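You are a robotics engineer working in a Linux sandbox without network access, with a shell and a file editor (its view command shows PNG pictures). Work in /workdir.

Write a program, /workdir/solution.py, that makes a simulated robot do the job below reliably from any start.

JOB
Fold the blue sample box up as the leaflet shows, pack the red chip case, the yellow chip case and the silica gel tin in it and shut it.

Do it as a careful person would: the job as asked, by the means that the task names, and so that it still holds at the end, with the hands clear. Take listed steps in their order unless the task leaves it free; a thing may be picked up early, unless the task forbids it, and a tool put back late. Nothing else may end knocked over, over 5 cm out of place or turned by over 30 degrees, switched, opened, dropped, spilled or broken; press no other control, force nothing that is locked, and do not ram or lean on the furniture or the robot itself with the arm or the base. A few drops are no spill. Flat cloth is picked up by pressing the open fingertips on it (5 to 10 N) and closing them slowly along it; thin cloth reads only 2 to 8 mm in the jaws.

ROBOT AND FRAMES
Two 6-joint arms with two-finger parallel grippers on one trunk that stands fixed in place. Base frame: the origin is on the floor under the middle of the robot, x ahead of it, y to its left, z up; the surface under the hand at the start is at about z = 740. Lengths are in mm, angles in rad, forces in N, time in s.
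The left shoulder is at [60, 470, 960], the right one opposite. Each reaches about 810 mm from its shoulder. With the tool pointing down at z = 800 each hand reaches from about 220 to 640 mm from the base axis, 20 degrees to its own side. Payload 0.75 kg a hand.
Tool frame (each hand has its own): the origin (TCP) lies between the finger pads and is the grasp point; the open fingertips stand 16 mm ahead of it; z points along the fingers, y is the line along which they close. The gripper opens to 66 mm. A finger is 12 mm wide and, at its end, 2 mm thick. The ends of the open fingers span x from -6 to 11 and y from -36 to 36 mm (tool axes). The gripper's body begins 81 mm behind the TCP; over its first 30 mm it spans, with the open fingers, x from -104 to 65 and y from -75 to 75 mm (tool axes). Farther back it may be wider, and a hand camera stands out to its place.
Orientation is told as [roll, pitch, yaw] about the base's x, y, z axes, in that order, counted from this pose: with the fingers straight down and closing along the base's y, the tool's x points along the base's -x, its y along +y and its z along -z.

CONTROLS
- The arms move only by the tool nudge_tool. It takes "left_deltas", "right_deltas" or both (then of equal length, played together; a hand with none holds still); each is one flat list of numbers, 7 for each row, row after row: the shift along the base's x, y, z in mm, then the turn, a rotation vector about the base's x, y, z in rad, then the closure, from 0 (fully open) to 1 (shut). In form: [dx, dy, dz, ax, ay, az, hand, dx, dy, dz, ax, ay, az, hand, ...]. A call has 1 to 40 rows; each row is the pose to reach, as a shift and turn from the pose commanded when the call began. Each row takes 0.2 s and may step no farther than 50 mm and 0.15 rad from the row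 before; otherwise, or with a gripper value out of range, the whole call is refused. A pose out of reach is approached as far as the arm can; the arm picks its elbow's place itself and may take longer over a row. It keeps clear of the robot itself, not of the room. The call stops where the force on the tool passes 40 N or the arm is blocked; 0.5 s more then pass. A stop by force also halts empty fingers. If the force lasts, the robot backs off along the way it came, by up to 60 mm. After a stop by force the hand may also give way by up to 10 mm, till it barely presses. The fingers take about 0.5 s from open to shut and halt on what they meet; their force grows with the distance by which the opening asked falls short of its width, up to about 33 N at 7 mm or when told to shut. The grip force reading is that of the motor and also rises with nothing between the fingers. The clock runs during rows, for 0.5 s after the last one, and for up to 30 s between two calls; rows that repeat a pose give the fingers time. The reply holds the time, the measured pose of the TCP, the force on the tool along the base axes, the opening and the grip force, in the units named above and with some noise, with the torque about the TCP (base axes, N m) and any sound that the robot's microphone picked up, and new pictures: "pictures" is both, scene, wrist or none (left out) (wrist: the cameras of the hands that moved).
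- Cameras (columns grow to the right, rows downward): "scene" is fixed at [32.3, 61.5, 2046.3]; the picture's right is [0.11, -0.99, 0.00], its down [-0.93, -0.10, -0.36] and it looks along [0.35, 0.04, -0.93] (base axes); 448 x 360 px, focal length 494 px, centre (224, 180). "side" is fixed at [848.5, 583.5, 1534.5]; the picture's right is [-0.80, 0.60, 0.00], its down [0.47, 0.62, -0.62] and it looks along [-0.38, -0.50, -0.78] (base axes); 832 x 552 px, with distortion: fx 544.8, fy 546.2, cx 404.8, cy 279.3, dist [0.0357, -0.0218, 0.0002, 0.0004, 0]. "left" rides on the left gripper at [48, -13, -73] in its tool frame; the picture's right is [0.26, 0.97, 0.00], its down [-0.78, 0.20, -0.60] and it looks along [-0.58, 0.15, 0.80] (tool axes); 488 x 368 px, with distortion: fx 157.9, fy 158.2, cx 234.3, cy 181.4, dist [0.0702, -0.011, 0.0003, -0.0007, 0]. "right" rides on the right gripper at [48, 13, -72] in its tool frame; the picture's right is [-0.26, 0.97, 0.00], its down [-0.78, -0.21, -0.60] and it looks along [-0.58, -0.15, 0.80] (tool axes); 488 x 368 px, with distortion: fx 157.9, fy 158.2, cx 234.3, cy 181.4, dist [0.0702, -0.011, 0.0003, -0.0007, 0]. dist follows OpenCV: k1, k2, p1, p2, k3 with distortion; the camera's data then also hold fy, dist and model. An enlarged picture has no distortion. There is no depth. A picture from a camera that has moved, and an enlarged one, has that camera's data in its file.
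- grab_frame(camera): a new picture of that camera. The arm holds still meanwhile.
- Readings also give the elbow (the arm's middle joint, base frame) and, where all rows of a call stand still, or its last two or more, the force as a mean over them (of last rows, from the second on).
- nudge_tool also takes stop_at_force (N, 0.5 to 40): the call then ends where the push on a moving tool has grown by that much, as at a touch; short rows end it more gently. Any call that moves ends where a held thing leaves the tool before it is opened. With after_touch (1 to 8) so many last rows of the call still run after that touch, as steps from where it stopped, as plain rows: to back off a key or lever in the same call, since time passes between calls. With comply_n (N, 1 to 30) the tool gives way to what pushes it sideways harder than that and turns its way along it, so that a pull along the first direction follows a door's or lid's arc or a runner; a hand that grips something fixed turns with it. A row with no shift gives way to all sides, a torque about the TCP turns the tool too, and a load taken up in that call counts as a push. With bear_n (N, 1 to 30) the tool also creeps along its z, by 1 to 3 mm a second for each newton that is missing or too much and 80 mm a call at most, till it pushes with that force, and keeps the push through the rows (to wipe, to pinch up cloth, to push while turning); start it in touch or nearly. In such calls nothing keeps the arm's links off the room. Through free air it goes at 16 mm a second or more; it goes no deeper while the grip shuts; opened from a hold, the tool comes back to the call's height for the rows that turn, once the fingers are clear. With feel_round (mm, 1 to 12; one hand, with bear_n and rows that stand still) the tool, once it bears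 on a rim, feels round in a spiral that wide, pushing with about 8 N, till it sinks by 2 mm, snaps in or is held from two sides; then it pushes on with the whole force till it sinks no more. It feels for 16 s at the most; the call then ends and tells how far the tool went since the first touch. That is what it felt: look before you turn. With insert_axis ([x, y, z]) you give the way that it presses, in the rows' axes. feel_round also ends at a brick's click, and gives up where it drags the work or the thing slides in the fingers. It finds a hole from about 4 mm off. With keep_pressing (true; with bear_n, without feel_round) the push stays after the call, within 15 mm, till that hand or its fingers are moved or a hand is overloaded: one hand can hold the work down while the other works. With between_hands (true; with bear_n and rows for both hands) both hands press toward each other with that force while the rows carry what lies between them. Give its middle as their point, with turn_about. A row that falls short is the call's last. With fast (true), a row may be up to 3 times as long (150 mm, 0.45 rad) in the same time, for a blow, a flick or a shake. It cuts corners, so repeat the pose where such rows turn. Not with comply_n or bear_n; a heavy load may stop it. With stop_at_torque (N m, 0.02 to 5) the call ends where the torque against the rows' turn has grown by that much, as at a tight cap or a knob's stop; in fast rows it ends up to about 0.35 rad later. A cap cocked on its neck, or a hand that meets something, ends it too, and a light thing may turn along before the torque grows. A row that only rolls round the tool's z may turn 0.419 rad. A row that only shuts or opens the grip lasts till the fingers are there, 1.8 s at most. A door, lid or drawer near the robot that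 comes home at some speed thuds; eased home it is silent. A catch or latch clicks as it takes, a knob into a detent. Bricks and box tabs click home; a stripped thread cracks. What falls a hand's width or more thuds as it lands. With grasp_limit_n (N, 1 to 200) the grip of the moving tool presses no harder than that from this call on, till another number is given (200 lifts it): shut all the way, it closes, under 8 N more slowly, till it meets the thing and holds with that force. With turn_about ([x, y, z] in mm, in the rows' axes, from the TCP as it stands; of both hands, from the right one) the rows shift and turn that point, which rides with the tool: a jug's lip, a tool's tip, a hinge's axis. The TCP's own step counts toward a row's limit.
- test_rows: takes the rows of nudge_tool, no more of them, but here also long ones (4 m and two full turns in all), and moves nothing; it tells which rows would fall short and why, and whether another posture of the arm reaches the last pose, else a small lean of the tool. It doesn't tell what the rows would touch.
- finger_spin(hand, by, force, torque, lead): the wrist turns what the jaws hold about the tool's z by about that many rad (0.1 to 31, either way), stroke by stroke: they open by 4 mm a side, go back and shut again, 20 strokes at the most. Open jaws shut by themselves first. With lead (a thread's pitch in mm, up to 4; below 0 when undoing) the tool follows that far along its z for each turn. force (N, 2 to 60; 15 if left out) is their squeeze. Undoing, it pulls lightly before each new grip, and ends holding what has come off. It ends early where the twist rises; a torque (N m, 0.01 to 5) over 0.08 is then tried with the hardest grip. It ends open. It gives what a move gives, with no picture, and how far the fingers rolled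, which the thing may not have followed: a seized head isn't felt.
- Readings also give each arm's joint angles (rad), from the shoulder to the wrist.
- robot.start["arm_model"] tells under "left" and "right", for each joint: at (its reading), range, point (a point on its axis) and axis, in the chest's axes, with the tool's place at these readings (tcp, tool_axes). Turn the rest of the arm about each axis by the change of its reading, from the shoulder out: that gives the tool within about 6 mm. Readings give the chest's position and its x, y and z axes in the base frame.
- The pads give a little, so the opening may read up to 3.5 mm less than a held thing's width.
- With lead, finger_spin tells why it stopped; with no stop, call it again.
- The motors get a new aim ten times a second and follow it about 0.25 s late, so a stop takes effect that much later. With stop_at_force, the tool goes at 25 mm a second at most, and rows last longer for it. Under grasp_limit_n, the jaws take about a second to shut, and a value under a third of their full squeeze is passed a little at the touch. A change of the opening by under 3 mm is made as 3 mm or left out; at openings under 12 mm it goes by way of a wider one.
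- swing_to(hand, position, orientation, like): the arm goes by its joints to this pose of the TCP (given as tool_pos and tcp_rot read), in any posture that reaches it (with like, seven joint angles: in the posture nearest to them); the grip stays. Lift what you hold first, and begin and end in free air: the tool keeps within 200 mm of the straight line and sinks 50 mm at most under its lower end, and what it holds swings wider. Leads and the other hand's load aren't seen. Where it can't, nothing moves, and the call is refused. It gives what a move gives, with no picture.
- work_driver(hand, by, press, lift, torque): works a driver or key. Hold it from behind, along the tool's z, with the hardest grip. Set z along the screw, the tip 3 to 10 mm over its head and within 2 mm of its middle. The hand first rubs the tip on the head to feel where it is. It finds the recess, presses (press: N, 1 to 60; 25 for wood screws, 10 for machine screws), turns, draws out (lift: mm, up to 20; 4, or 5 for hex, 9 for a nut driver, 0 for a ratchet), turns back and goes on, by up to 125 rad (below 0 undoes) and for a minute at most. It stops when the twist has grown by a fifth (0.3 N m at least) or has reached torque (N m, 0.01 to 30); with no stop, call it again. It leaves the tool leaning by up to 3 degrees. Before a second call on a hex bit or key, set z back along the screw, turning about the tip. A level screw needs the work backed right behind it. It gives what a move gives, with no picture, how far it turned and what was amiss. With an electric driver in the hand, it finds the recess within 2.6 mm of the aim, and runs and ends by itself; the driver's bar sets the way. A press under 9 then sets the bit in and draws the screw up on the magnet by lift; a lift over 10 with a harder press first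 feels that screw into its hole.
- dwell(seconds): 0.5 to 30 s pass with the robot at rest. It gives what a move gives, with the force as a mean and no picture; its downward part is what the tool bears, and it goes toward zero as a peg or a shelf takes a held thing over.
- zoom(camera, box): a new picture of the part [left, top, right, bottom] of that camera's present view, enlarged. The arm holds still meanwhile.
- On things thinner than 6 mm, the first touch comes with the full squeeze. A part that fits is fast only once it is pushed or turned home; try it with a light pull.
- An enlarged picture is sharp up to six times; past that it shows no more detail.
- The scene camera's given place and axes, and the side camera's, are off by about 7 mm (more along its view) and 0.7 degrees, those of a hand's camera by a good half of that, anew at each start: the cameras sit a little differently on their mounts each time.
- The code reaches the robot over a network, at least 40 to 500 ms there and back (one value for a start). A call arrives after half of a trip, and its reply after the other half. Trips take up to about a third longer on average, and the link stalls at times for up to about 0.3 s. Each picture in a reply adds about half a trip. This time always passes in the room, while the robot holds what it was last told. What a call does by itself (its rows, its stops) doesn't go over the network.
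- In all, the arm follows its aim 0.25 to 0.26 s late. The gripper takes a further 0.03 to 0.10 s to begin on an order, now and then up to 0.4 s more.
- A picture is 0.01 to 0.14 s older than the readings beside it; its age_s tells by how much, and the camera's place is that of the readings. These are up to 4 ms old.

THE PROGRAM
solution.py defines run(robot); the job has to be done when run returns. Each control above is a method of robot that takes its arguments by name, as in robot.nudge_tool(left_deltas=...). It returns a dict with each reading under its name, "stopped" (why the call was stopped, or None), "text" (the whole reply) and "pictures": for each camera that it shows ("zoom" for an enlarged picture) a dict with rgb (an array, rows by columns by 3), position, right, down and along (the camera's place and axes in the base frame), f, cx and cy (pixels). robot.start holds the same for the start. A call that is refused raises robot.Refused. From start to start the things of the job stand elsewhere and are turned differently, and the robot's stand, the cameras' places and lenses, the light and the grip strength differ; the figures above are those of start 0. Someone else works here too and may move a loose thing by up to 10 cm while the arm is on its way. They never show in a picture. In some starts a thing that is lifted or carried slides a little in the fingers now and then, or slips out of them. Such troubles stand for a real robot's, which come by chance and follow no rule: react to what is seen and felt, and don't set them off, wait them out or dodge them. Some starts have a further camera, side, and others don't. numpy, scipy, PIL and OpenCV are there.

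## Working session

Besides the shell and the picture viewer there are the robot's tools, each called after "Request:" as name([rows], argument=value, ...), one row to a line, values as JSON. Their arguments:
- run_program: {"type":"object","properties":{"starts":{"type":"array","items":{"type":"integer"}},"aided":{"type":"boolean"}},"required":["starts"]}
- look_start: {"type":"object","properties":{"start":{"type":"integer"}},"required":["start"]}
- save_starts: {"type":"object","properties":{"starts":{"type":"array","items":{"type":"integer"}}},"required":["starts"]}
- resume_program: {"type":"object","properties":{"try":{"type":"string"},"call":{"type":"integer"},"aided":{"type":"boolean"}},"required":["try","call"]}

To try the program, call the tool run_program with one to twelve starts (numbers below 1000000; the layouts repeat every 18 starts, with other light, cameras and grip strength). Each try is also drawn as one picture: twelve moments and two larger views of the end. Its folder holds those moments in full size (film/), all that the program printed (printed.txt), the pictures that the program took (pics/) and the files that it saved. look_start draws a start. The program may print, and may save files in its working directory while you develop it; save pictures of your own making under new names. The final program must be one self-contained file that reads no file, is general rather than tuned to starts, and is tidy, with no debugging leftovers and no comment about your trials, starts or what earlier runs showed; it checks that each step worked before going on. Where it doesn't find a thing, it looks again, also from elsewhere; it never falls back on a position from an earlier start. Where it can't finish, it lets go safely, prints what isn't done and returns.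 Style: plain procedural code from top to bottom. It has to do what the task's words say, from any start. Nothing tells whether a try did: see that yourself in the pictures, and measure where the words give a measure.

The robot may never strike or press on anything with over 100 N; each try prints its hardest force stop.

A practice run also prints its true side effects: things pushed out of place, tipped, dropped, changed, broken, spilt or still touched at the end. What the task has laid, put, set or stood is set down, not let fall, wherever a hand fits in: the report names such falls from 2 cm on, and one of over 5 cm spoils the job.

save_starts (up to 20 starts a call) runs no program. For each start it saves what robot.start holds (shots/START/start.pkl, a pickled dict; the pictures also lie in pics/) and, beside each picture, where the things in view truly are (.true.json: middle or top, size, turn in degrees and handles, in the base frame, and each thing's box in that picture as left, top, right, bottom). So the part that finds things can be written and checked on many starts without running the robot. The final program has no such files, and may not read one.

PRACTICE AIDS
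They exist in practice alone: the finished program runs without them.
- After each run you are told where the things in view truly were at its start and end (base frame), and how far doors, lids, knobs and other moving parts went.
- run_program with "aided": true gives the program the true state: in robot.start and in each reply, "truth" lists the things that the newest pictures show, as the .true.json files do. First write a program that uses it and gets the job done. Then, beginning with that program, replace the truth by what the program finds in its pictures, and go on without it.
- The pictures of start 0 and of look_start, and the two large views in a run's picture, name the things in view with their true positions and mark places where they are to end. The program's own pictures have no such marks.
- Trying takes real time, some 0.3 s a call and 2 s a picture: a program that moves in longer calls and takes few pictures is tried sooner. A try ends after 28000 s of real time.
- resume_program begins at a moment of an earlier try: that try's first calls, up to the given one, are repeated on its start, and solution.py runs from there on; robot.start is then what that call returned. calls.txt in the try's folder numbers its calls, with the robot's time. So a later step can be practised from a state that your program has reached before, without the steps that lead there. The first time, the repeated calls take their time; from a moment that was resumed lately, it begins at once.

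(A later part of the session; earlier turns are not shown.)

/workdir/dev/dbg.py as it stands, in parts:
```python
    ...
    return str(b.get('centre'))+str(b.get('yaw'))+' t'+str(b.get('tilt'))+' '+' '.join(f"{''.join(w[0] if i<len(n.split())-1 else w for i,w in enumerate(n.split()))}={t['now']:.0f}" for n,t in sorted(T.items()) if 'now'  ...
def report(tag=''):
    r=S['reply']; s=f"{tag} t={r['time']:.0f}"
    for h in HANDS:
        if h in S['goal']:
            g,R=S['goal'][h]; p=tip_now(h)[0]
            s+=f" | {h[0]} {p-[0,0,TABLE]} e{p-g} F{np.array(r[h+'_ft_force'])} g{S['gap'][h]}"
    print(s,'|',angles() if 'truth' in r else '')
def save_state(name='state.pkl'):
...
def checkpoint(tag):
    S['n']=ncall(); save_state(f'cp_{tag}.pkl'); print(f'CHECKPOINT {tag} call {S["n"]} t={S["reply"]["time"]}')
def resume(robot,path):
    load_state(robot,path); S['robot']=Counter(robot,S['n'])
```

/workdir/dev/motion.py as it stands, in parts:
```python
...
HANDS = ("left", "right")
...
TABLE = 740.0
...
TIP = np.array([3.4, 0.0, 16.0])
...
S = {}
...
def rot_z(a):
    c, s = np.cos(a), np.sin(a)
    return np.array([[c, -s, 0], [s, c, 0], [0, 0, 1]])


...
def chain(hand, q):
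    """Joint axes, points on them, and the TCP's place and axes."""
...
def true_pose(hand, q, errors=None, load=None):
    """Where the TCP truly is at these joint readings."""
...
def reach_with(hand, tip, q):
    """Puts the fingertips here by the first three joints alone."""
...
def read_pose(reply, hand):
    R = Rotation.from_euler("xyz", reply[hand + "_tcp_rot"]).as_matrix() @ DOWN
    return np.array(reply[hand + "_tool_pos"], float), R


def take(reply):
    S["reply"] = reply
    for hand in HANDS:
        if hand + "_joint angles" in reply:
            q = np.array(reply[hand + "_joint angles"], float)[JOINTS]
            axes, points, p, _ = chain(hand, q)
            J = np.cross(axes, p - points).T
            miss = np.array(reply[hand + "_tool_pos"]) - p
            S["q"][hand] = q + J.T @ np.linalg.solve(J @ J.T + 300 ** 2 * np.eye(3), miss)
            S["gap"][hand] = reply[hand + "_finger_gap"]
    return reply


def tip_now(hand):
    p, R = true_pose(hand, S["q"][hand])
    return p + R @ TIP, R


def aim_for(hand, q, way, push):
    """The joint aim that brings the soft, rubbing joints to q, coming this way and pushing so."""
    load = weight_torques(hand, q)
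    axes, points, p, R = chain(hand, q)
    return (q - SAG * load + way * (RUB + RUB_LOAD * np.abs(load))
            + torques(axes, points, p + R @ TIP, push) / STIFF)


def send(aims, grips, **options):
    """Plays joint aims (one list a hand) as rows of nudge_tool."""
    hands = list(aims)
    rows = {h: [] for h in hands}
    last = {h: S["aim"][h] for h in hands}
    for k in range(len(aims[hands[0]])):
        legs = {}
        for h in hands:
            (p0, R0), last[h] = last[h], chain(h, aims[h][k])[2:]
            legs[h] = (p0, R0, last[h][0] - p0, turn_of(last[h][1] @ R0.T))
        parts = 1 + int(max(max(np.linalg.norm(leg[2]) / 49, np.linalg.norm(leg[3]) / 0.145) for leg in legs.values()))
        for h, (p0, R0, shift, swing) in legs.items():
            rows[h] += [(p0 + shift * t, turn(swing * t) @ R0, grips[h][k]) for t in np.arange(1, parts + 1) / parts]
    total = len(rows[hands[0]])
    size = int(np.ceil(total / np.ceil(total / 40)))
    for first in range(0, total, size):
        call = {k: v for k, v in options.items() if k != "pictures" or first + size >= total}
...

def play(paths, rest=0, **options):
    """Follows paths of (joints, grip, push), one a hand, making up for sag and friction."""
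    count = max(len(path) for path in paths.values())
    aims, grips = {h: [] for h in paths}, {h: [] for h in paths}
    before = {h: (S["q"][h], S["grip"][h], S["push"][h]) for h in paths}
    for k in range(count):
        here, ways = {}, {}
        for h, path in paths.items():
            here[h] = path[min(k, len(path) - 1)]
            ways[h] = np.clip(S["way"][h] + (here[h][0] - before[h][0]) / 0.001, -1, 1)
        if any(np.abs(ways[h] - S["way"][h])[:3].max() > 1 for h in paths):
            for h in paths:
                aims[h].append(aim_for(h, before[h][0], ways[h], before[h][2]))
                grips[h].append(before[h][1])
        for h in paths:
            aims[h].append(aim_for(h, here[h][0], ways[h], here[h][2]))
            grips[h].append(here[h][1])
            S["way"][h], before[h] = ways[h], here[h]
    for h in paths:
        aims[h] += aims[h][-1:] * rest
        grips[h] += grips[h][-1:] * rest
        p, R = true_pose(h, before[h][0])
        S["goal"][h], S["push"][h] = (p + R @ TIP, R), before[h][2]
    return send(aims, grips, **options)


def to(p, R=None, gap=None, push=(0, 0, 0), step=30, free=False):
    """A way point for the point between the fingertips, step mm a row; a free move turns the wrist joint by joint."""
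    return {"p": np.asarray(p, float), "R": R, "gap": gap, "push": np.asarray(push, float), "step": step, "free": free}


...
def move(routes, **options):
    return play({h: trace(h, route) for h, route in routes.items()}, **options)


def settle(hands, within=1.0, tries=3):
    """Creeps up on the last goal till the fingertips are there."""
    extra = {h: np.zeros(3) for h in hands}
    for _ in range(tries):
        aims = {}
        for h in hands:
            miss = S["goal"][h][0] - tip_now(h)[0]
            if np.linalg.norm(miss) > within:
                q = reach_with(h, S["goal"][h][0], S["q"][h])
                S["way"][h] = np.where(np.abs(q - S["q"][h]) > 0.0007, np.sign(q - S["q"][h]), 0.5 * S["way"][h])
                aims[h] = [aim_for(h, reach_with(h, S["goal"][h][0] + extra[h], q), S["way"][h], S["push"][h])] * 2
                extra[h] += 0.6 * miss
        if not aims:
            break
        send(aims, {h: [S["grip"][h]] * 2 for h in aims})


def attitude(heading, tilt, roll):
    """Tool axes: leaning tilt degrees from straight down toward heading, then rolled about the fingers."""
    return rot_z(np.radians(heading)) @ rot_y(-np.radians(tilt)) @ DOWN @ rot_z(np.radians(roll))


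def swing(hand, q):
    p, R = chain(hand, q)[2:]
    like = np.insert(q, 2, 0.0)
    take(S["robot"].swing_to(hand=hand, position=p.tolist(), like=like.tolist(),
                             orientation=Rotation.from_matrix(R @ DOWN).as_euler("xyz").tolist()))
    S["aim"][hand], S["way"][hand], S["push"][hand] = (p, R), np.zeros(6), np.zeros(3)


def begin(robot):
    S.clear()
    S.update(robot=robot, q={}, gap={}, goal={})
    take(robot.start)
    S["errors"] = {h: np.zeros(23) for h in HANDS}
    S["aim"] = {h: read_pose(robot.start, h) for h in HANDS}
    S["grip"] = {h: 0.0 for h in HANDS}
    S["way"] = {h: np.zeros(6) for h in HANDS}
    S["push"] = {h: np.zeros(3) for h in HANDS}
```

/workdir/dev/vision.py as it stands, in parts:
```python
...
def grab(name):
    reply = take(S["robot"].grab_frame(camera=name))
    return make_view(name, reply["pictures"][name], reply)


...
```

```bash
cd /workdir; cat > tools/last.sh <<'E'
ls -d /workdir/runs/* | sort | tail -1
E
chmod +x tools/last.sh; python3 - <<'E'
import subprocess
d=subprocess.getoutput('/workdir/tools/last.sh')
L=open(d+'/printed.txt').read().split('\n')
k=0
for l in L:
    p=l.split(' | ')
    if len(p)>=3:
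        print(p[0],p[1] if k<15 else p[2]); k+=1
    else: print(l)
E
```

```text
blank 0.9482327194425207 [454.   20.    6.2]
calibrated 0.9168425495989869 [433.1  22.5   6.2]
left [ 0.4 -0.6  0.4 -3.2  2.8 -2.   0.   0.  -0.  -0.   0.4  0. ] [ 6.5 -4.4 -3.6] [-1.3  1.  -2.3]
right [ 0.4 -0.   0.3 -0.8  0.5 -4.   0.   0.   0.  -0.  -0.1  0. ] [ 3.8  3.3 -0.1] [-1.4 -2.2 -0.9]
scene [ -8.6   2.5 -21.6] [] []
side [ 2.6 -1.  -5.3] [] []
Traceback (most recent call last):
  File "solution.py", line 11, in run
    checkpoint('cal')
    ~~~~~~~~~~^^^^^^^
  File "/workdir/dev/dbg.py", line 38, in checkpoint
    S['n']=ncall(); save_state(f'cp_{tag}.pkl'); print(f'CHECKPOINT {tag} call {S["n"]} t={S["reply"]["time"]}')
                                                                                           ~~~~~~~~~~^^^^^^^^
KeyError: 'time'
```

```bash
cd /workdir; python3 - <<'E'
s=open('dev/dbg.py').read()
s=s.replace('''    r=S['reply']; s=''','''    r=S['readings']; s=''').replace('''t={S["reply"]["time"]}''','')
s=s.replace("if 'truth' in r else ''","if 'truth' in S['reply'] else ''")
s=s.replace('''def report(tag=''):''','''def report(tag='',hands=HANDS):''').replace('''    for h in HANDS:
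        if h in S['goal']''','''    for h in hands:
        if h in S['goal']''')
open('dev/dbg.py','w').write(s)
s=open('dev/motion.py').read()
s=s.replace('''            S["gap"][hand] = reply[hand + "_finger_gap"]
''','''            S["gap"][hand], S["readings"] = reply[hand + "_finger_gap"], reply
''')
open('dev/motion.py','w').write(s)
E
cat > solution.py <<'E'
import sys,pickle,time; sys.path.insert(0,'/workdir/dev')
from dbg import *
from setup_ import *
def run(robot):
    resume(robot,'/workdir/runs/008_start0/cp_cal.pkl'); print(list(robot.start))
    b=S['box']
    for h,p,R in (('left',[290,330,0],attitude(-35,0,0)),('right',[540,-150,0],attitude(90,35,0))):
        p=np.array(p)+[0,0,TABLE]
        move({h:[to(p+[0,0,80],R,0,free=True),to(p+[0,0,12],step=15)]}); report('above',[h])
        settle([h]); report('settled',[h])
        for z in (8,4,2,0,-2,-4,-8,-12,-16,-8,0,4,8):
            move({h:[to(p+[0,0,z],step=5)]},rest=1); report(z,[h])
        move({h:[to(p+[0,0,80],R,0)]})
E
```

```text
(no output)
```

Request:
resume_program(try="008_start0", call=15, aided=true)

```text
start 0: the program ran to its end; ended at 100 s after 35 calls; force stops 2, the hardest at 54 N; side effects: none; picture: runs/009_start0/film.png
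truly, at the start (base frame, mm): blue sample box middle [434.0, 20.0, 741.0], turned -3.0 degrees; red chip case middle [616.0, -199.0, 749.0], turned -67.0 degrees; blue sample box inside top [434.0, 22.0, 743.0], turned -3.0 degrees; yellow chip case middle [430.0, -234.0, 749.0], turned 151.0 degrees; silica gel tin middle [633.0, 447.0, 748.0], turned -105.0 degrees; blue sample box left front ear middle [322.0, -87.0, 741.0], turned to -0.0 degrees (shut 90.0, open 0.0); blue sample box left lid wing middle [347.0, 247.0, 741.0], turned to 0.0 degrees (shut 90.0, open 0.0); blue sample box wall top middle [428.0, -121.0, 741.0], turned to -0.0 degrees (shut 90.0, open 0.0); blue sample box inner wall middle [426.0, -149.0, 741.0], turned to -0.0 degrees (shut 90.0, open 0.0); blue sample box front wall middle [429.0, -92.0, 741.0], turned to -0.0 degrees (shut 90.0, open 0.0); blue sample box left back ear middle [332.0, 137.0, 741.0], turned to 0.0 degrees (shut 90.0, open 0.0); blue sample box lid middle [443.0, 239.0, 741.0], turned to 0.0 degrees (shut 90.0, open 0.0); blue sample box back wall middle [439.0, 132.0, 741.0], turned to -0.0 degrees (shut 90.0, open 0.0); blue sample box left side middle [327.0, 25.0, 741.0], turned to -0.0 degrees (shut 90.0, open 0.0); blue sample box lid flap middle [448.0, 342.0, 741.0], turned to 0.0 degrees (shut 90.0, open 0.0); blue sample box right lid wing middle [540.0, 238.0, 741.0], turned to 0.0 degrees (shut 90.0, open 0.0)
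truly, at the end (base frame, mm): blue sample box middle [434.0, 20.0, 741.0], turned -3.0 degrees; red chip case middle [616.0, -199.0, 749.0], turned -67.0 degrees; blue sample box inside top [434.0, 22.0, 743.0], turned -3.0 degrees; yellow chip case middle [430.0, -234.0, 749.0], turned 151.0 degrees; silica gel tin middle [633.0, 447.0, 748.0], turned -105.0 degrees; blue sample box right front ear middle [536.0, -97.0, 741.0], turned to -0.0 degrees (shut 90.0, open 0.0); blue sample box left lid wing middle [347.0, 247.0, 741.0], turned to 0.0 degrees (shut 90.0, open 0.0); blue sample box inner wall middle [426.0, -149.0, 741.0], turned to -0.0 degrees (shut 90.0, open 0.0); blue sample box wall top middle [428.0, -121.0, 741.0], turned to -0.0 degrees (shut 90.0, open 0.0); blue sample box front wall middle [429.0, -92.0, 741.0], turned to -0.0 degrees (shut 90.0, open 0.0); blue sample box lid flap middle [448.0, 342.0, 741.0], turned to 0.0 degrees (shut 90.0, open 0.0); blue sample box right side middle [541.0, 16.0, 741.0], turned to -0.0 degrees (shut 90.0, open 0.0); blue sample box lid middle [443.0, 239.0, 741.0], turned to 0.0 degrees (shut 90.0, open 0.0); blue sample box left back ear middle [332.0, 137.0, 741.0], turned to 0.0 degrees (shut 90.0, open 0.0); blue sample box left front ear middle [322.0, -87.0, 741.0], turned to -0.0 degrees (shut 90.0, open 0.0); blue sample box back wall middle [439.0, 132.0, 741.0], turned to -0.0 degrees (shut 90.0, open 0.0)
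truly, parts that move: blue sample box left front ear turns from 90 (shut) to 0 (open) degrees: -0 at the start, -0 to -0 on the way, -0 at the end; blue sample box left lid wing turns from 90 (shut) to 0 (open) degrees: 0 at the start, 0 to 0 on the way, 0 at the end; blue sample box wall top turns from 90 (shut) to 0 (open) degrees: -0 at the start, -0 to -0 on the way, -0 at the end; blue sample box inner wall turns from 90 (shut) to 0 (open) degrees: -0 at the start, -0 to -0 on the way, -0 at the end; blue sample box front wall turns from 90 (shut) to 0 (open) degrees: -0 at the start, -0 to -0 on the way, -0 at the end; blue sample box left back ear turns from 90 (shut) to 0 (open) degrees: 0 at the start, 0 to 0 on the way, 0 at the end; blue sample box lid turns from 90 (shut) to 0 (open) degrees: 0 at the start, 0 to 0 on the way, 0 at the end; blue sample box back wall turns from 90 (shut) to 0 (open) degrees: -0 at the start, -0 to -0 on the way, -0 at the end
orce on the tool passed its limit at 51 N (the readings are from after the stop); the commanded pose is now the measured one
-12 t=64 | l [288.3 328.7  -1.3] e[-1.7 -1.3 10.7] F[-0.9 -0.5  2. ] g0.0 | [434.0, 20.0, 741.0]-3.0 t0 
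STOPPED stopped in row 3 (left hand): the force on the tool passed its limit at 54 N (the readings are from after the stop); the commanded pose is now the measured one
-16 t=66 | l [288.3 328.7  -1.3] e[-1.7 -1.3 14.7] F[-1.   0.8  5.2] g0.0 | [434.0, 20.0, 741.0]-3.0 t0 
-8 t=67 | l [288.6 329.   -1.8] e[-1.4 -1.   6.2] F[-9.8  3.3 29.6] g0.0 | [434.0, 20.0, 741.0]-3.0 t0 
0 t=68 | l [289.  330.6   2.1] e[-1.   0.6  2.1] F[ 1.2 -0.9 -3.1] g0.0 | [434.0, 20.0, 741.0]-3.0 t0 
4 t=69 | l [290.9 329.7   5.5] e[ 0.9 -0.3  1.5] F[ 1.4 -0.6 -3.7] g0.0 | [434.0, 20.0, 741.0]-3.0 t0 
8 t=70 | l [290.3 330.    9.4] e[0.3 0.  1.4] F[ 2.8 -0.7 -3.8] g0.0 | [434.0, 20.0, 741.0]-3.0 t0 
above t=77 | r [ 541.7 -148.9   10.1] e[ 1.7  1.1 -1.9] F[-4.  -2.3  1. ] g0.0 | [434.0, 20.0, 741.0]-3.0 t0 
settled t=80 | r [ 540.7 -150.    13.3] e[0.7 0.  1.3] F[ 4.3  1.1 -2.1] g0.0 | [434.0, 20.0, 741.0]-3.0 t0 
8 t=81 | r [ 538.1 -151.9    2.9] e[-1.9 -1.9 -5.1] F[-3.6 -1.6  2.8] g0.0 | [434.0, 20.0, 741.0]-3.0 t0 
4 t=83 | r [ 542.3 -150.1    3. ] e[ 2.3 -0.1 -1. ] F[-5.3 -2.4  2.5] g0.0 | [434.0, 20.0, 741.0]-3.0 t0 
2 t=84 | r [ 543.3 -149.9    3.7] e[3.3 0.1 1.7] F[ 2.9  1.1 -1.9] g0.0 | [434.0, 20.0, 741.0]-3.0 t0 
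0 t=85 | r [ 544.1 -149.8    4. ] e[4.1 0.2 4. ] F[ 3.5  1.7 -1.2] g0.0 | [434.0, 20.0, 741.0]-3.0 t0 
-2 t=86 | r [ 545.1 -149.8    2.5] e[5.1 0.2 4.5] F[3.  0.5 1.2] g0.0 | [434.0, 20.0, 741.0]-3.0 t0 
-4 t=88 | r [ 545.1 -149.9    2.7] e[5.1 0.1 6.7] F[3.9 1.  3.9] g0.0 | [434.0, 20.0, 741.0]-3.0 t0 
-8 t=89 | r [ 545.4 -149.8    2.4] e[ 5.4  0.2 10.4] F[-5.  -6.  18.5] g0.0 | [434.0, 20.0, 741.0]-3.0 t0 
-12 t=91 | r [ 545.7 -149.7    2.2] e[ 5.7  0.3 14.1] F[-9.5 -9.3 22.7] g0.0 | [434.0, 20.0, 741.0]-3.0 t0 
-16 t=92 | r [ 545.7 -149.5    2.2] e[ 5.7  0.5 18.2] F[-14.2 -12.7  29.2] g0.0 | [434.0, 20.0, 741.0]-3.0 t0 
-8 t=94 | r [ 545.5 -149.6    2.3] e[ 5.5  0.4 10.3] F[-7.7 -6.8 19.4] g0.0 | [434.0, 20.0, 741.0]-3.0 t0 
0 t=96 | r [ 545.5 -149.9    3. ] e[5.4 0.1 3. ] F[ 6.8  2.  -1.4] g0.0 | [434.0, 20.0, 741.0]-3.0 t0 
4 t=97 | r [ 542.9 -149.9    3.6] e[ 2.9  0.1 -0.4] F[ 6.6  1.8 -3.6] g0.0 | [434.0, 20.0, 741.0]-3.0 t0 
8 t=98 | r [ 543.9 -149.6    7.6] e[ 3.9  0.4 -0.4] F[ 5.5  3.2 -3.5] g0.0 | [434.0, 20.0, 741.0]-3.0 t0
```

```bash
cd /workdir; d=$(tools/last.sh); echo $d; cut -d'|' -f1,2 $d/printed.txt
```

```text
/workdir/runs/009_start0
['stopped', 'text', 'time', 'left_tool_pos', 'left_tcp_rot', 'left_ft_force', 'left_ft_torque', 'left_finger_gap', 'left_grip_force', 'left_joint angles', 'left_elbow', 'right_tool_pos', 'right_tcp_rot', 'right_ft_force', 'right_ft_torque', 'right_finger_gap', 'right_grip_force', 'right_joint angles', 'right_elbow', 'chest position', 'chest axes', 'taken', 'truth', 'pictures', 'arm_model']
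above t=53 | l [289.7 329.7  12.9] e[-0.3 -0.3  0.9] F[ 1.2 -1.   2.1] g0.0 
settled t=55 | l [290.2 329.9  11.9] e[ 0.2 -0.1 -0.1] F[-0.7  0.8 -2.7] g0.0 
8 t=56 | l [291.3 329.3   7.7] e[ 1.3 -0.7 -0.3] F[ 0.2 -1.9  1.4] g0.0 
4 t=57 | l [290.4 329.6   4.1] e[ 0.4 -0.4  0.1] F[ 1.1 -1.2  2.3] g0.0 
2 t=58 | l [290.2 329.7   2.3] e[ 0.2 -0.3  0.3] F[ 0.7 -0.4  1.7] g0.0 
0 t=59 | l [289.8 329.9  -0.5] e[-0.2 -0.1 -0.5] F[-0.7 -1.2  1.2] g0.0 
-2 t=60 | l [289.2 330.2  -1.4] e[-0.8  0.2  0.6] F[-2.   0.3  5.9] g0.0 
-4 t=62 | l [289.5 330.3  -1.4] e[-0.5  0.3  2.6] F[-7.3  6.1 21.9] g0.0 
-8 t=63 | l [289.4 330.3  -1.8] e[-0.6  0.3  6.2] F[-10.8   6.2  35.1] g0.0 
STOPPED stopped in row 4 (left hand): the force on the tool passed its limit at 51 N (the readings are from after the stop); the commanded pose is now the measured one
-12 t=64 | l [288.3 328.7  -1.3] e[-1.7 -1.3 10.7] F[-0.9 -0.5  2. ] g0.0 
STOPPED stopped in row 3 (left hand): the force on the tool passed its limit at 54 N (the readings are from after the stop); the commanded pose is now the measured one
-16 t=66 | l [288.3 328.7  -1.3] e[-1.7 -1.3 14.7] F[-1.   0.8  5.2] g0.0 
-8 t=67 | l [288.6 329.   -1.8] e[-1.4 -1.   6.2] F[-9.8  3.3 29.6] g0.0 
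0 t=68 | l [289.  330.6   2.1] e[-1.   0.6  2.1] F[ 1.2 -0.9 -3.1] g0.0 
4 t=69 | l [290.9 329.7   5.5] e[ 0.9 -0.3  1.5] F[ 1.4 -0.6 -3.7] g0.0 
8 t=70 | l [290.3 330.    9.4] e[0.3 0.  1.4] F[ 2.8 -0.7 -3.8] g0.0 
above t=77 | r [ 541.7 -148.9   10.1] e[ 1.7  1.1 -1.9] F[-4.  -2.3  1. ] g0.0 
settled t=80 | r [ 540.7 -150.    13.3] e[0.7 0.  1.3] F[ 4.3  1.1 -2.1] g0.0 
8 t=81 | r [ 538.1 -151.9    2.9] e[-1.9 -1.9 -5.1] F[-3.6 -1.6  2.8] g0.0 
4 t=83 | r [ 542.3 -150.1    3. ] e[ 2.3 -0.1 -1. ] F[-5.3 -2.4  2.5] g0.0 
2 t=84 | r [ 543.3 -149.9    3.7] e[3.3 0.1 1.7] F[ 2.9  1.1 -1.9] g0.0 
0 t=85 | r [ 544.1 -149.8    4. ] e[4.1 0.2 4. ] F[ 3.5  1.7 -1.2] g0.0 
-2 t=86 | r [ 545.1 -149.8    2.5] e[5.1 0.2 4.5] F[3.  0.5 1.2] g0.0 
-4 t=88 | r [ 545.1 -149.9    2.7] e[5.1 0.1 6.7] F[3.9 1.  3.9] g0.0 
-8 t=89 | r [ 545.4 -149.8    2.4] e[ 5.4  0.2 10.4] F[-5.  -6.  18.5] g0.0 
-12 t=91 | r [ 545.7 -149.7    2.2] e[ 5.7  0.3 14.1] F[-9.5 -9.3 22.7] g0.0 
-16 t=92 | r [ 545.7 -149.5    2.2] e[ 5.7  0.5 18.2] F[-14.2 -12.7  29.2] g0.0 
-8 t=94 | r [ 545.5 -149.6    2.3] e[ 5.5  0.4 10.3] F[-7.7 -6.8 19.4] g0.0 
0 t=96 | r [ 545.5 -149.9    3. ] e[5.4 0.1 3. ] F[ 6.8  2.  -1.4] g0.0 
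4 t=97 | r [ 542.9 -149.9    3.6] e[ 2.9  0.1 -0.4] F[ 6.6  1.8 -3.6] g0.0 
8 t=98 | r [ 543.9 -149.6    7.6] e[ 3.9  0.4 -0.4] F[ 5.5  3.2 -3.5] g0.0 
```

```bash
cd /workdir; python3 - <<'E'
s=open('dev/motion.py').read()
s=s.replace('''            for h in hands:
                S["aim"][h] = chain(h, aim_for(h, S["q"][h], np.zeros(6), np.zeros(3)))[2:]
''','''            S["aim"], S["adrift"] = {h: read_pose(reply, h) for h in HANDS}, set(HANDS)
''')
a=s.index('def play('); b=s.index('def to(')
s=s[:a]+'''def play(paths, rest=1, **options):
    """Follows paths of (joints, grip, push), one a hand, making up for sag and friction."""
    count = max(len(path) for path in paths.values())
    aims, grips = {h: [] for h in paths}, {h: [] for h in paths}
    before = {h: (S["q"][h], S["grip"][h], S["push"][h]) for h in paths}
    ways = {h: np.zeros(6) for h in paths}

    def add(states):
        for h, (q, grip, push) in states.items():
            aims[h].append(aim_for(h, q, ways[h], push))
            grips[h].append(grip)
    for k in range(count + rest):
        here = {h: path[min(k, len(path) - 1)] for h, path in paths.items()}
        old = ways
        ways = {h: np.clip((1 - CREEP) * old[h] + (here[h][0] - before[h][0]) / 0.001, -1, 1) for h in paths}
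        if any(np.abs(ways[h] - old[h])[:3].max() > 0.9 for h in paths):
            add(before)
        add(here)
        before = here
    ways = {h: np.zeros(6) for h in paths}
    add(before)
    for h in paths:
        p, R = true_pose(h, before[h][0])
        S["goal"][h], S["push"][h] = (p + R @ TIP, R), before[h][2]
    return send(aims, grips, **options)


'''+s[b:]
a=s.index('def settle'); b=s.index('def attitude')
s=s[:a]+'''def settle(hands, within=1.0, tries=3):
    """Creeps up on the last goal till the fingertips are there."""
    goals = {h: S["goal"][h] for h in hands}
    extra = {h: np.zeros(3) for h in hands}
    for _ in range(tries):
        paths = {}
        for h in hands:
            miss = goals[h][0] - tip_now(h)[0]
            if np.linalg.norm(miss) > within:
                paths[h] = [(reach_with(h, goals[h][0] + extra[h], S["q"][h]), S["grip"][h], S["push"][h])]
                extra[h] += 0.7 * miss
        if not paths:
            break
        play(paths)
    S["goal"].update(goals)


'''+s[b:]
s=s.replace('S["aim"][hand], S["way"][hand], S["push"][hand] = (p, R), np.zeros(6), np.zeros(3)','S["aim"][hand], S["push"][hand] = (p, R), np.zeros(3)')
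s=s.replace('''    S["way"] = {h: np.zeros(6) for h in HANDS}
''','')
s=s.replace('STIFF =','CREEP = np.array([0.2, 0.1, 0.25, 0.2, 0.2, 0.2])\nSTIFF =')
open('dev/motion.py','w').write(s)
E
cat > solution.py <<'E'
import sys,pickle,time; sys.path.insert(0,'/workdir/dev')
from dbg import *
from setup_ import *
def B(u,v,z): return rot_z(S['box'][2])@[u,v,z]+[S['box'][0],S['box'][1],TABLE]
def A(h,t,r): return rot_z(S['box'][2])@attitude(h,t,r)
def run(robot):
    resume(robot,'/workdir/runs/008_start0/cp_cal.pkl')
    R=A(0,8,90); print(R); fy=R[:,1]*np.sign(R[2,1]); U=rot_z(S['box'][2])[:,0]
    F=lambda u,z: B(u,35,z)+33*fy
    move({'right':[to(B(0,-55,80),A(70,35,0),0,free=True),to(B(0,-55,12),step=15),to(B(0,-55,4),push=(0,0,-10),step=4)],
          'left':[to(F(-140,120),R,66,free=True),to(F(-138,10),step=15)]}); report()
    settle(['left'])
    move({'left':[to(F(-138,-1),push=(0,0,-2),step=3)]}); report('down',['left'])
    z0=(tip_now('left')[0]-33*fy)[2]-TABLE
    move({'left':[to(F(-132.7,z0),push=6*U,step=2)]}); report('press',['left'])
    S['robot'].zoom(camera='left',box=[130,90,340,230]); grab('scene')
    for a in (5,10,20,30):
        t=np.radians(a)
        move({'left':[to(F(-81.5-51.2*np.cos(t),z0+51.2*np.sin(t)),push=4*U,step=3)]}); report(f'arc {a}',['left'])
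    move({'left':[to(F(-140,22),step=4)]}); report('release',['left'])
    take(S['robot'].dwell(seconds=3)); report('3s',[])
    checkpoint('lifted')
E
```

```text
(no output)
```

Request:
resume_program(try="008_start0", call=15, aided=true)

```text
start 0: the program ran to its end; ended at 76 s after 12 calls; force stops 0; side effects: flat box is still touched; picture: runs/010_start0/film.png
truly, at the start (base frame, mm): blue sample box middle [434.0, 20.0, 741.0], turned -3.0 degrees; red chip case middle [616.0, -199.0, 749.0], turned -67.0 degrees; blue sample box inside top [434.0, 22.0, 743.0], turned -3.0 degrees; yellow chip case middle [430.0, -234.0, 749.0], turned 151.0 degrees; silica gel tin middle [633.0, 447.0, 748.0], turned -105.0 degrees; blue sample box left front ear middle [322.0, -87.0, 741.0], turned to -0.0 degrees (shut 90.0, open 0.0); blue sample box left lid wing middle [347.0, 247.0, 741.0], turned to 0.0 degrees (shut 90.0, open 0.0); blue sample box wall top middle [428.0, -121.0, 741.0], turned to -0.0 degrees (shut 90.0, open 0.0); blue sample box inner wall middle [426.0, -149.0, 741.0], turned to -0.0 degrees (shut 90.0, open 0.0); blue sample box front wall middle [429.0, -92.0, 741.0], turned to -0.0 degrees (shut 90.0, open 0.0); blue sample box left back ear middle [332.0, 137.0, 741.0], turned to 0.0 degrees (shut 90.0, open 0.0); blue sample box lid middle [443.0, 239.0, 741.0], turned to 0.0 degrees (shut 90.0, open 0.0); blue sample box back wall middle [439.0, 132.0, 741.0], turned to -0.0 degrees (shut 90.0, open 0.0); blue sample box left side middle [327.0, 25.0, 741.0], turned to -0.0 degrees (shut 90.0, open 0.0); blue sample box lid flap middle [448.0, 342.0, 741.0], turned to 0.0 degrees (shut 90.0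, open 0.0); blue sample box right lid wing middle [540.0, 238.0, 741.0], turned to 0.0 degrees (shut 90.0, open 0.0)
truly, at the end (base frame, mm): blue sample box middle [435.0, 21.0, 741.0], turned -3.0 degrees; red chip case middle [616.0, -199.0, 749.0], turned -67.0 degrees; blue sample box inside top [435.0, 23.0, 743.0], turned -3.0 degrees; yellow chip case middle [430.0, -234.0, 749.0], turned 151.0 degrees; silica gel tin middle [633.0, 447.0, 748.0], turned -105.0 degrees; blue sample box left side middle [328.0, 26.0, 742.0], turned to 0.4 degrees (shut 90.0, open 0.0); blue sample box front wall middle [430.0, -91.0, 742.0], turned to 0.0 degrees (shut 90.0, open 0.0); blue sample box wall top middle [429.0, -120.0, 742.0], turned to -0.0 degrees (shut 90.0, open 0.0); blue sample box left back ear middle [333.0, 138.0, 742.0], turned to 0.0 degrees (shut 90.0, open 0.0); blue sample box inner wall middle [428.0, -148.0, 742.0], turned to -0.0 degrees (shut 90.0, open 0.0); blue sample box left front ear middle [323.0, -87.0, 742.0], turned to 0.0 degrees (shut 90.0, open 0.0); blue sample box right front ear middle [537.0, -96.0, 742.0], turned to 0.0 degrees (shut 90.0, open 0.0); blue sample box right side middle [542.0, 16.0, 742.0], turned to 0.0 degrees (shut 90.0, open 0.0); blue sample box back wall middle [440.0, 133.0, 741.0], turned to -0.0 degrees (shut 90.0, open 0.0); blue sample box left lid wing middle [348.0, 248.0, 742.0], turned to 0.0 degrees (shut 90.0, open 0.0); blue sample box right back ear middle [547.0, 128.0, 742.0], turned to 0.0 degrees (shut 90.0, open 0.0)
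truly, parts that move: blue sample box left front ear turns from 90 (shut) to 0 (open) degrees: -0 at the start, -0 to -0 on the way, 0 at the end; blue sample box left lid wing turns from 90 (shut) to 0 (open) degrees: 0 at the start, 0 to 0 on the way, 0 at the end; blue sample box wall top turns from 90 (shut) to 0 (open) degrees: -0 at the start, -0 to -0 on the way, -0 at the end; blue sample box inner wall turns from 90 (shut) to 0 (open) degrees: -0 at the start, -0 to -0 on the way, -0 at the end; blue sample box front wall turns from 90 (shut) to 0 (open) degrees: -0 at the start, -0 to -0 on the way, 0 at the end; blue sample box left back ear turns from 90 (shut) to 0 (open) degrees: 0 at the start, 0 to 0 on the way, 0 at the end; blue sample box lid turns from 90 (shut) to 0 (open) degrees: 0 at the start, 0 to 0 on the way, 0 at the end; blue sample box back wall turns from 90 (shut) to 0 (open) degrees: -0 at the start, -0 to -0 on the way, -0 at the end
[[ 0.   1.   0.1]
 [ 1.  -0.  -0. ]
 [-0.   0.1 -1. ]]
 t=56 | l [328.7  63.8  13.8] e[-0.6  2.2 -0.8] F[-0.1  0.  -0.1] g65.9 | r [430.7 -33.    5.6] e[-0.3 -0.5  1.5] F[-3.4 -2.7  9.4] g0.0 | [434.0, 21.0, 741.0]-2.0 t0 
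down t=60 | l [328.8  62.9   4.2] e[-0.5  1.2  0.6] F[-1.1  3.1 -0.3] g65.9 | [434.0, 21.0, 741.0]-2.0 t0 
press t=62 | l [337.9  63.1   5.2] e[3.3 1.7 1. ] F[-2.2 -0.4 -0.3] g65.9 | [435.0, 21.0, 742.0]-2.0 t0 
arc 5 t=64 | l [338.7  61.6  10.2] e[3.9 0.1 1.5] F[ 1.1 -1.6  0.2] g65.9 | [435.0, 21.0, 741.0]-3.0 t0 
arc 10 t=66 | l [340.3  61.4  14.3] e[4.9 0.  1.3] F[ 1.3 -3.9 -1.2] g65.9 | [435.0, 21.0, 741.0]-3.0 t0 
arc 20 t=68 | l [342.   62.3  23.1] e[4.3 1.  1.5] F[-0.4  0.1 -0.4] g65.9 | [435.0, 21.0, 741.0]-3.0 t0 
arc 30 t=70 | l [344.1  61.8  30.3] e[2.7 0.6 0.6] F[-0.9  1.9 -1.5] g65.9 | [435.0, 21.0, 741.0]-3.0 t0 
release t=72 | l [326.6  60.9  25.9] e[-0.7 -0.8 -0.7] F[-0.1  0.  -0.3] g65.9 | [435.0, 21.0, 741.0]-3.0 t0 
3s t=76 | [435.0, 21.0, 741.0]-3.0 t0 
CHECKPOINT lifted call 27
```

```bash
cd /workdir; ls; ls dev tools runs; wc -l dev/*.py; cat solution.py
```

```text
dev
pics
runs
shots
solution.py
start0
tools
view
dev:
__pycache__
base.py
dbg.py
model.py
motion.py
setup_.py
vision.py

runs:
002_start0
003_start0
004_start0
005_start0
006_start0
006_start1
006_start2
007_start0
008_start0
009_start0
010_start0

tools:
calfit.py
geom.py
kinfit.py
kinfit2.py
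last.sh
mosaic.py
servo.py
servo2.py
starts.py
tile.py
   59 dev/base.py
   40 dev/dbg.py
   15 dev/model.py
  313 dev/motion.py
   32 dev/setup_.py
  315 dev/vision.py
  774 total
import sys,pickle,time; sys.path.insert(0,'/workdir/dev')
from dbg import *
from setup_ import *
def B(u,v,z): return rot_z(S['box'][2])@[u,v,z]+[S['box'][0],S['box'][1],TABLE]
def A(h,t,r): return rot_z(S['box'][2])@attitude(h,t,r)
def run(robot):
    resume(robot,'/workdir/runs/008_start0/cp_cal.pkl')
    R=A(0,8,90); print(R); fy=R[:,1]*np.sign(R[2,1]); U=rot_z(S['box'][2])[:,0]
    F=lambda u,z: B(u,35,z)+33*fy
    move({'right':[to(B(0,-55,80),A(70,35,0),0,free=True),to(B(0,-55,12),step=15),to(B(0,-55,4),push=(0,0,-10),step=4)],
          'left':[to(F(-140,120),R,66,free=True),to(F(-138,10),step=15)]}); report()
    settle(['left'])
    move({'left':[to(F(-138,-1),push=(0,0,-2),step=3)]}); report('down',['left'])
    z0=(tip_now('left')[0]-33*fy)[2]-TABLE
    move({'left':[to(F(-132.7,z0),push=6*U,step=2)]}); report('press',['left'])
    S['robot'].zoom(camera='left',box=[130,90,340,230]); grab('scene')
    for a in (5,10,20,30):
        t=np.radians(a)
        move({'left':[to(F(-81.5-51.2*np.cos(t),z0+51.2*np.sin(t)),push=4*U,step=3)]}); report(f'arc {a}',['left'])
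    move({'left':[to(F(-140,22),step=4)]}); report('release',['left'])
    take(S['robot'].dwell(seconds=3)); report('3s',[])
    checkpoint('lifted')
```

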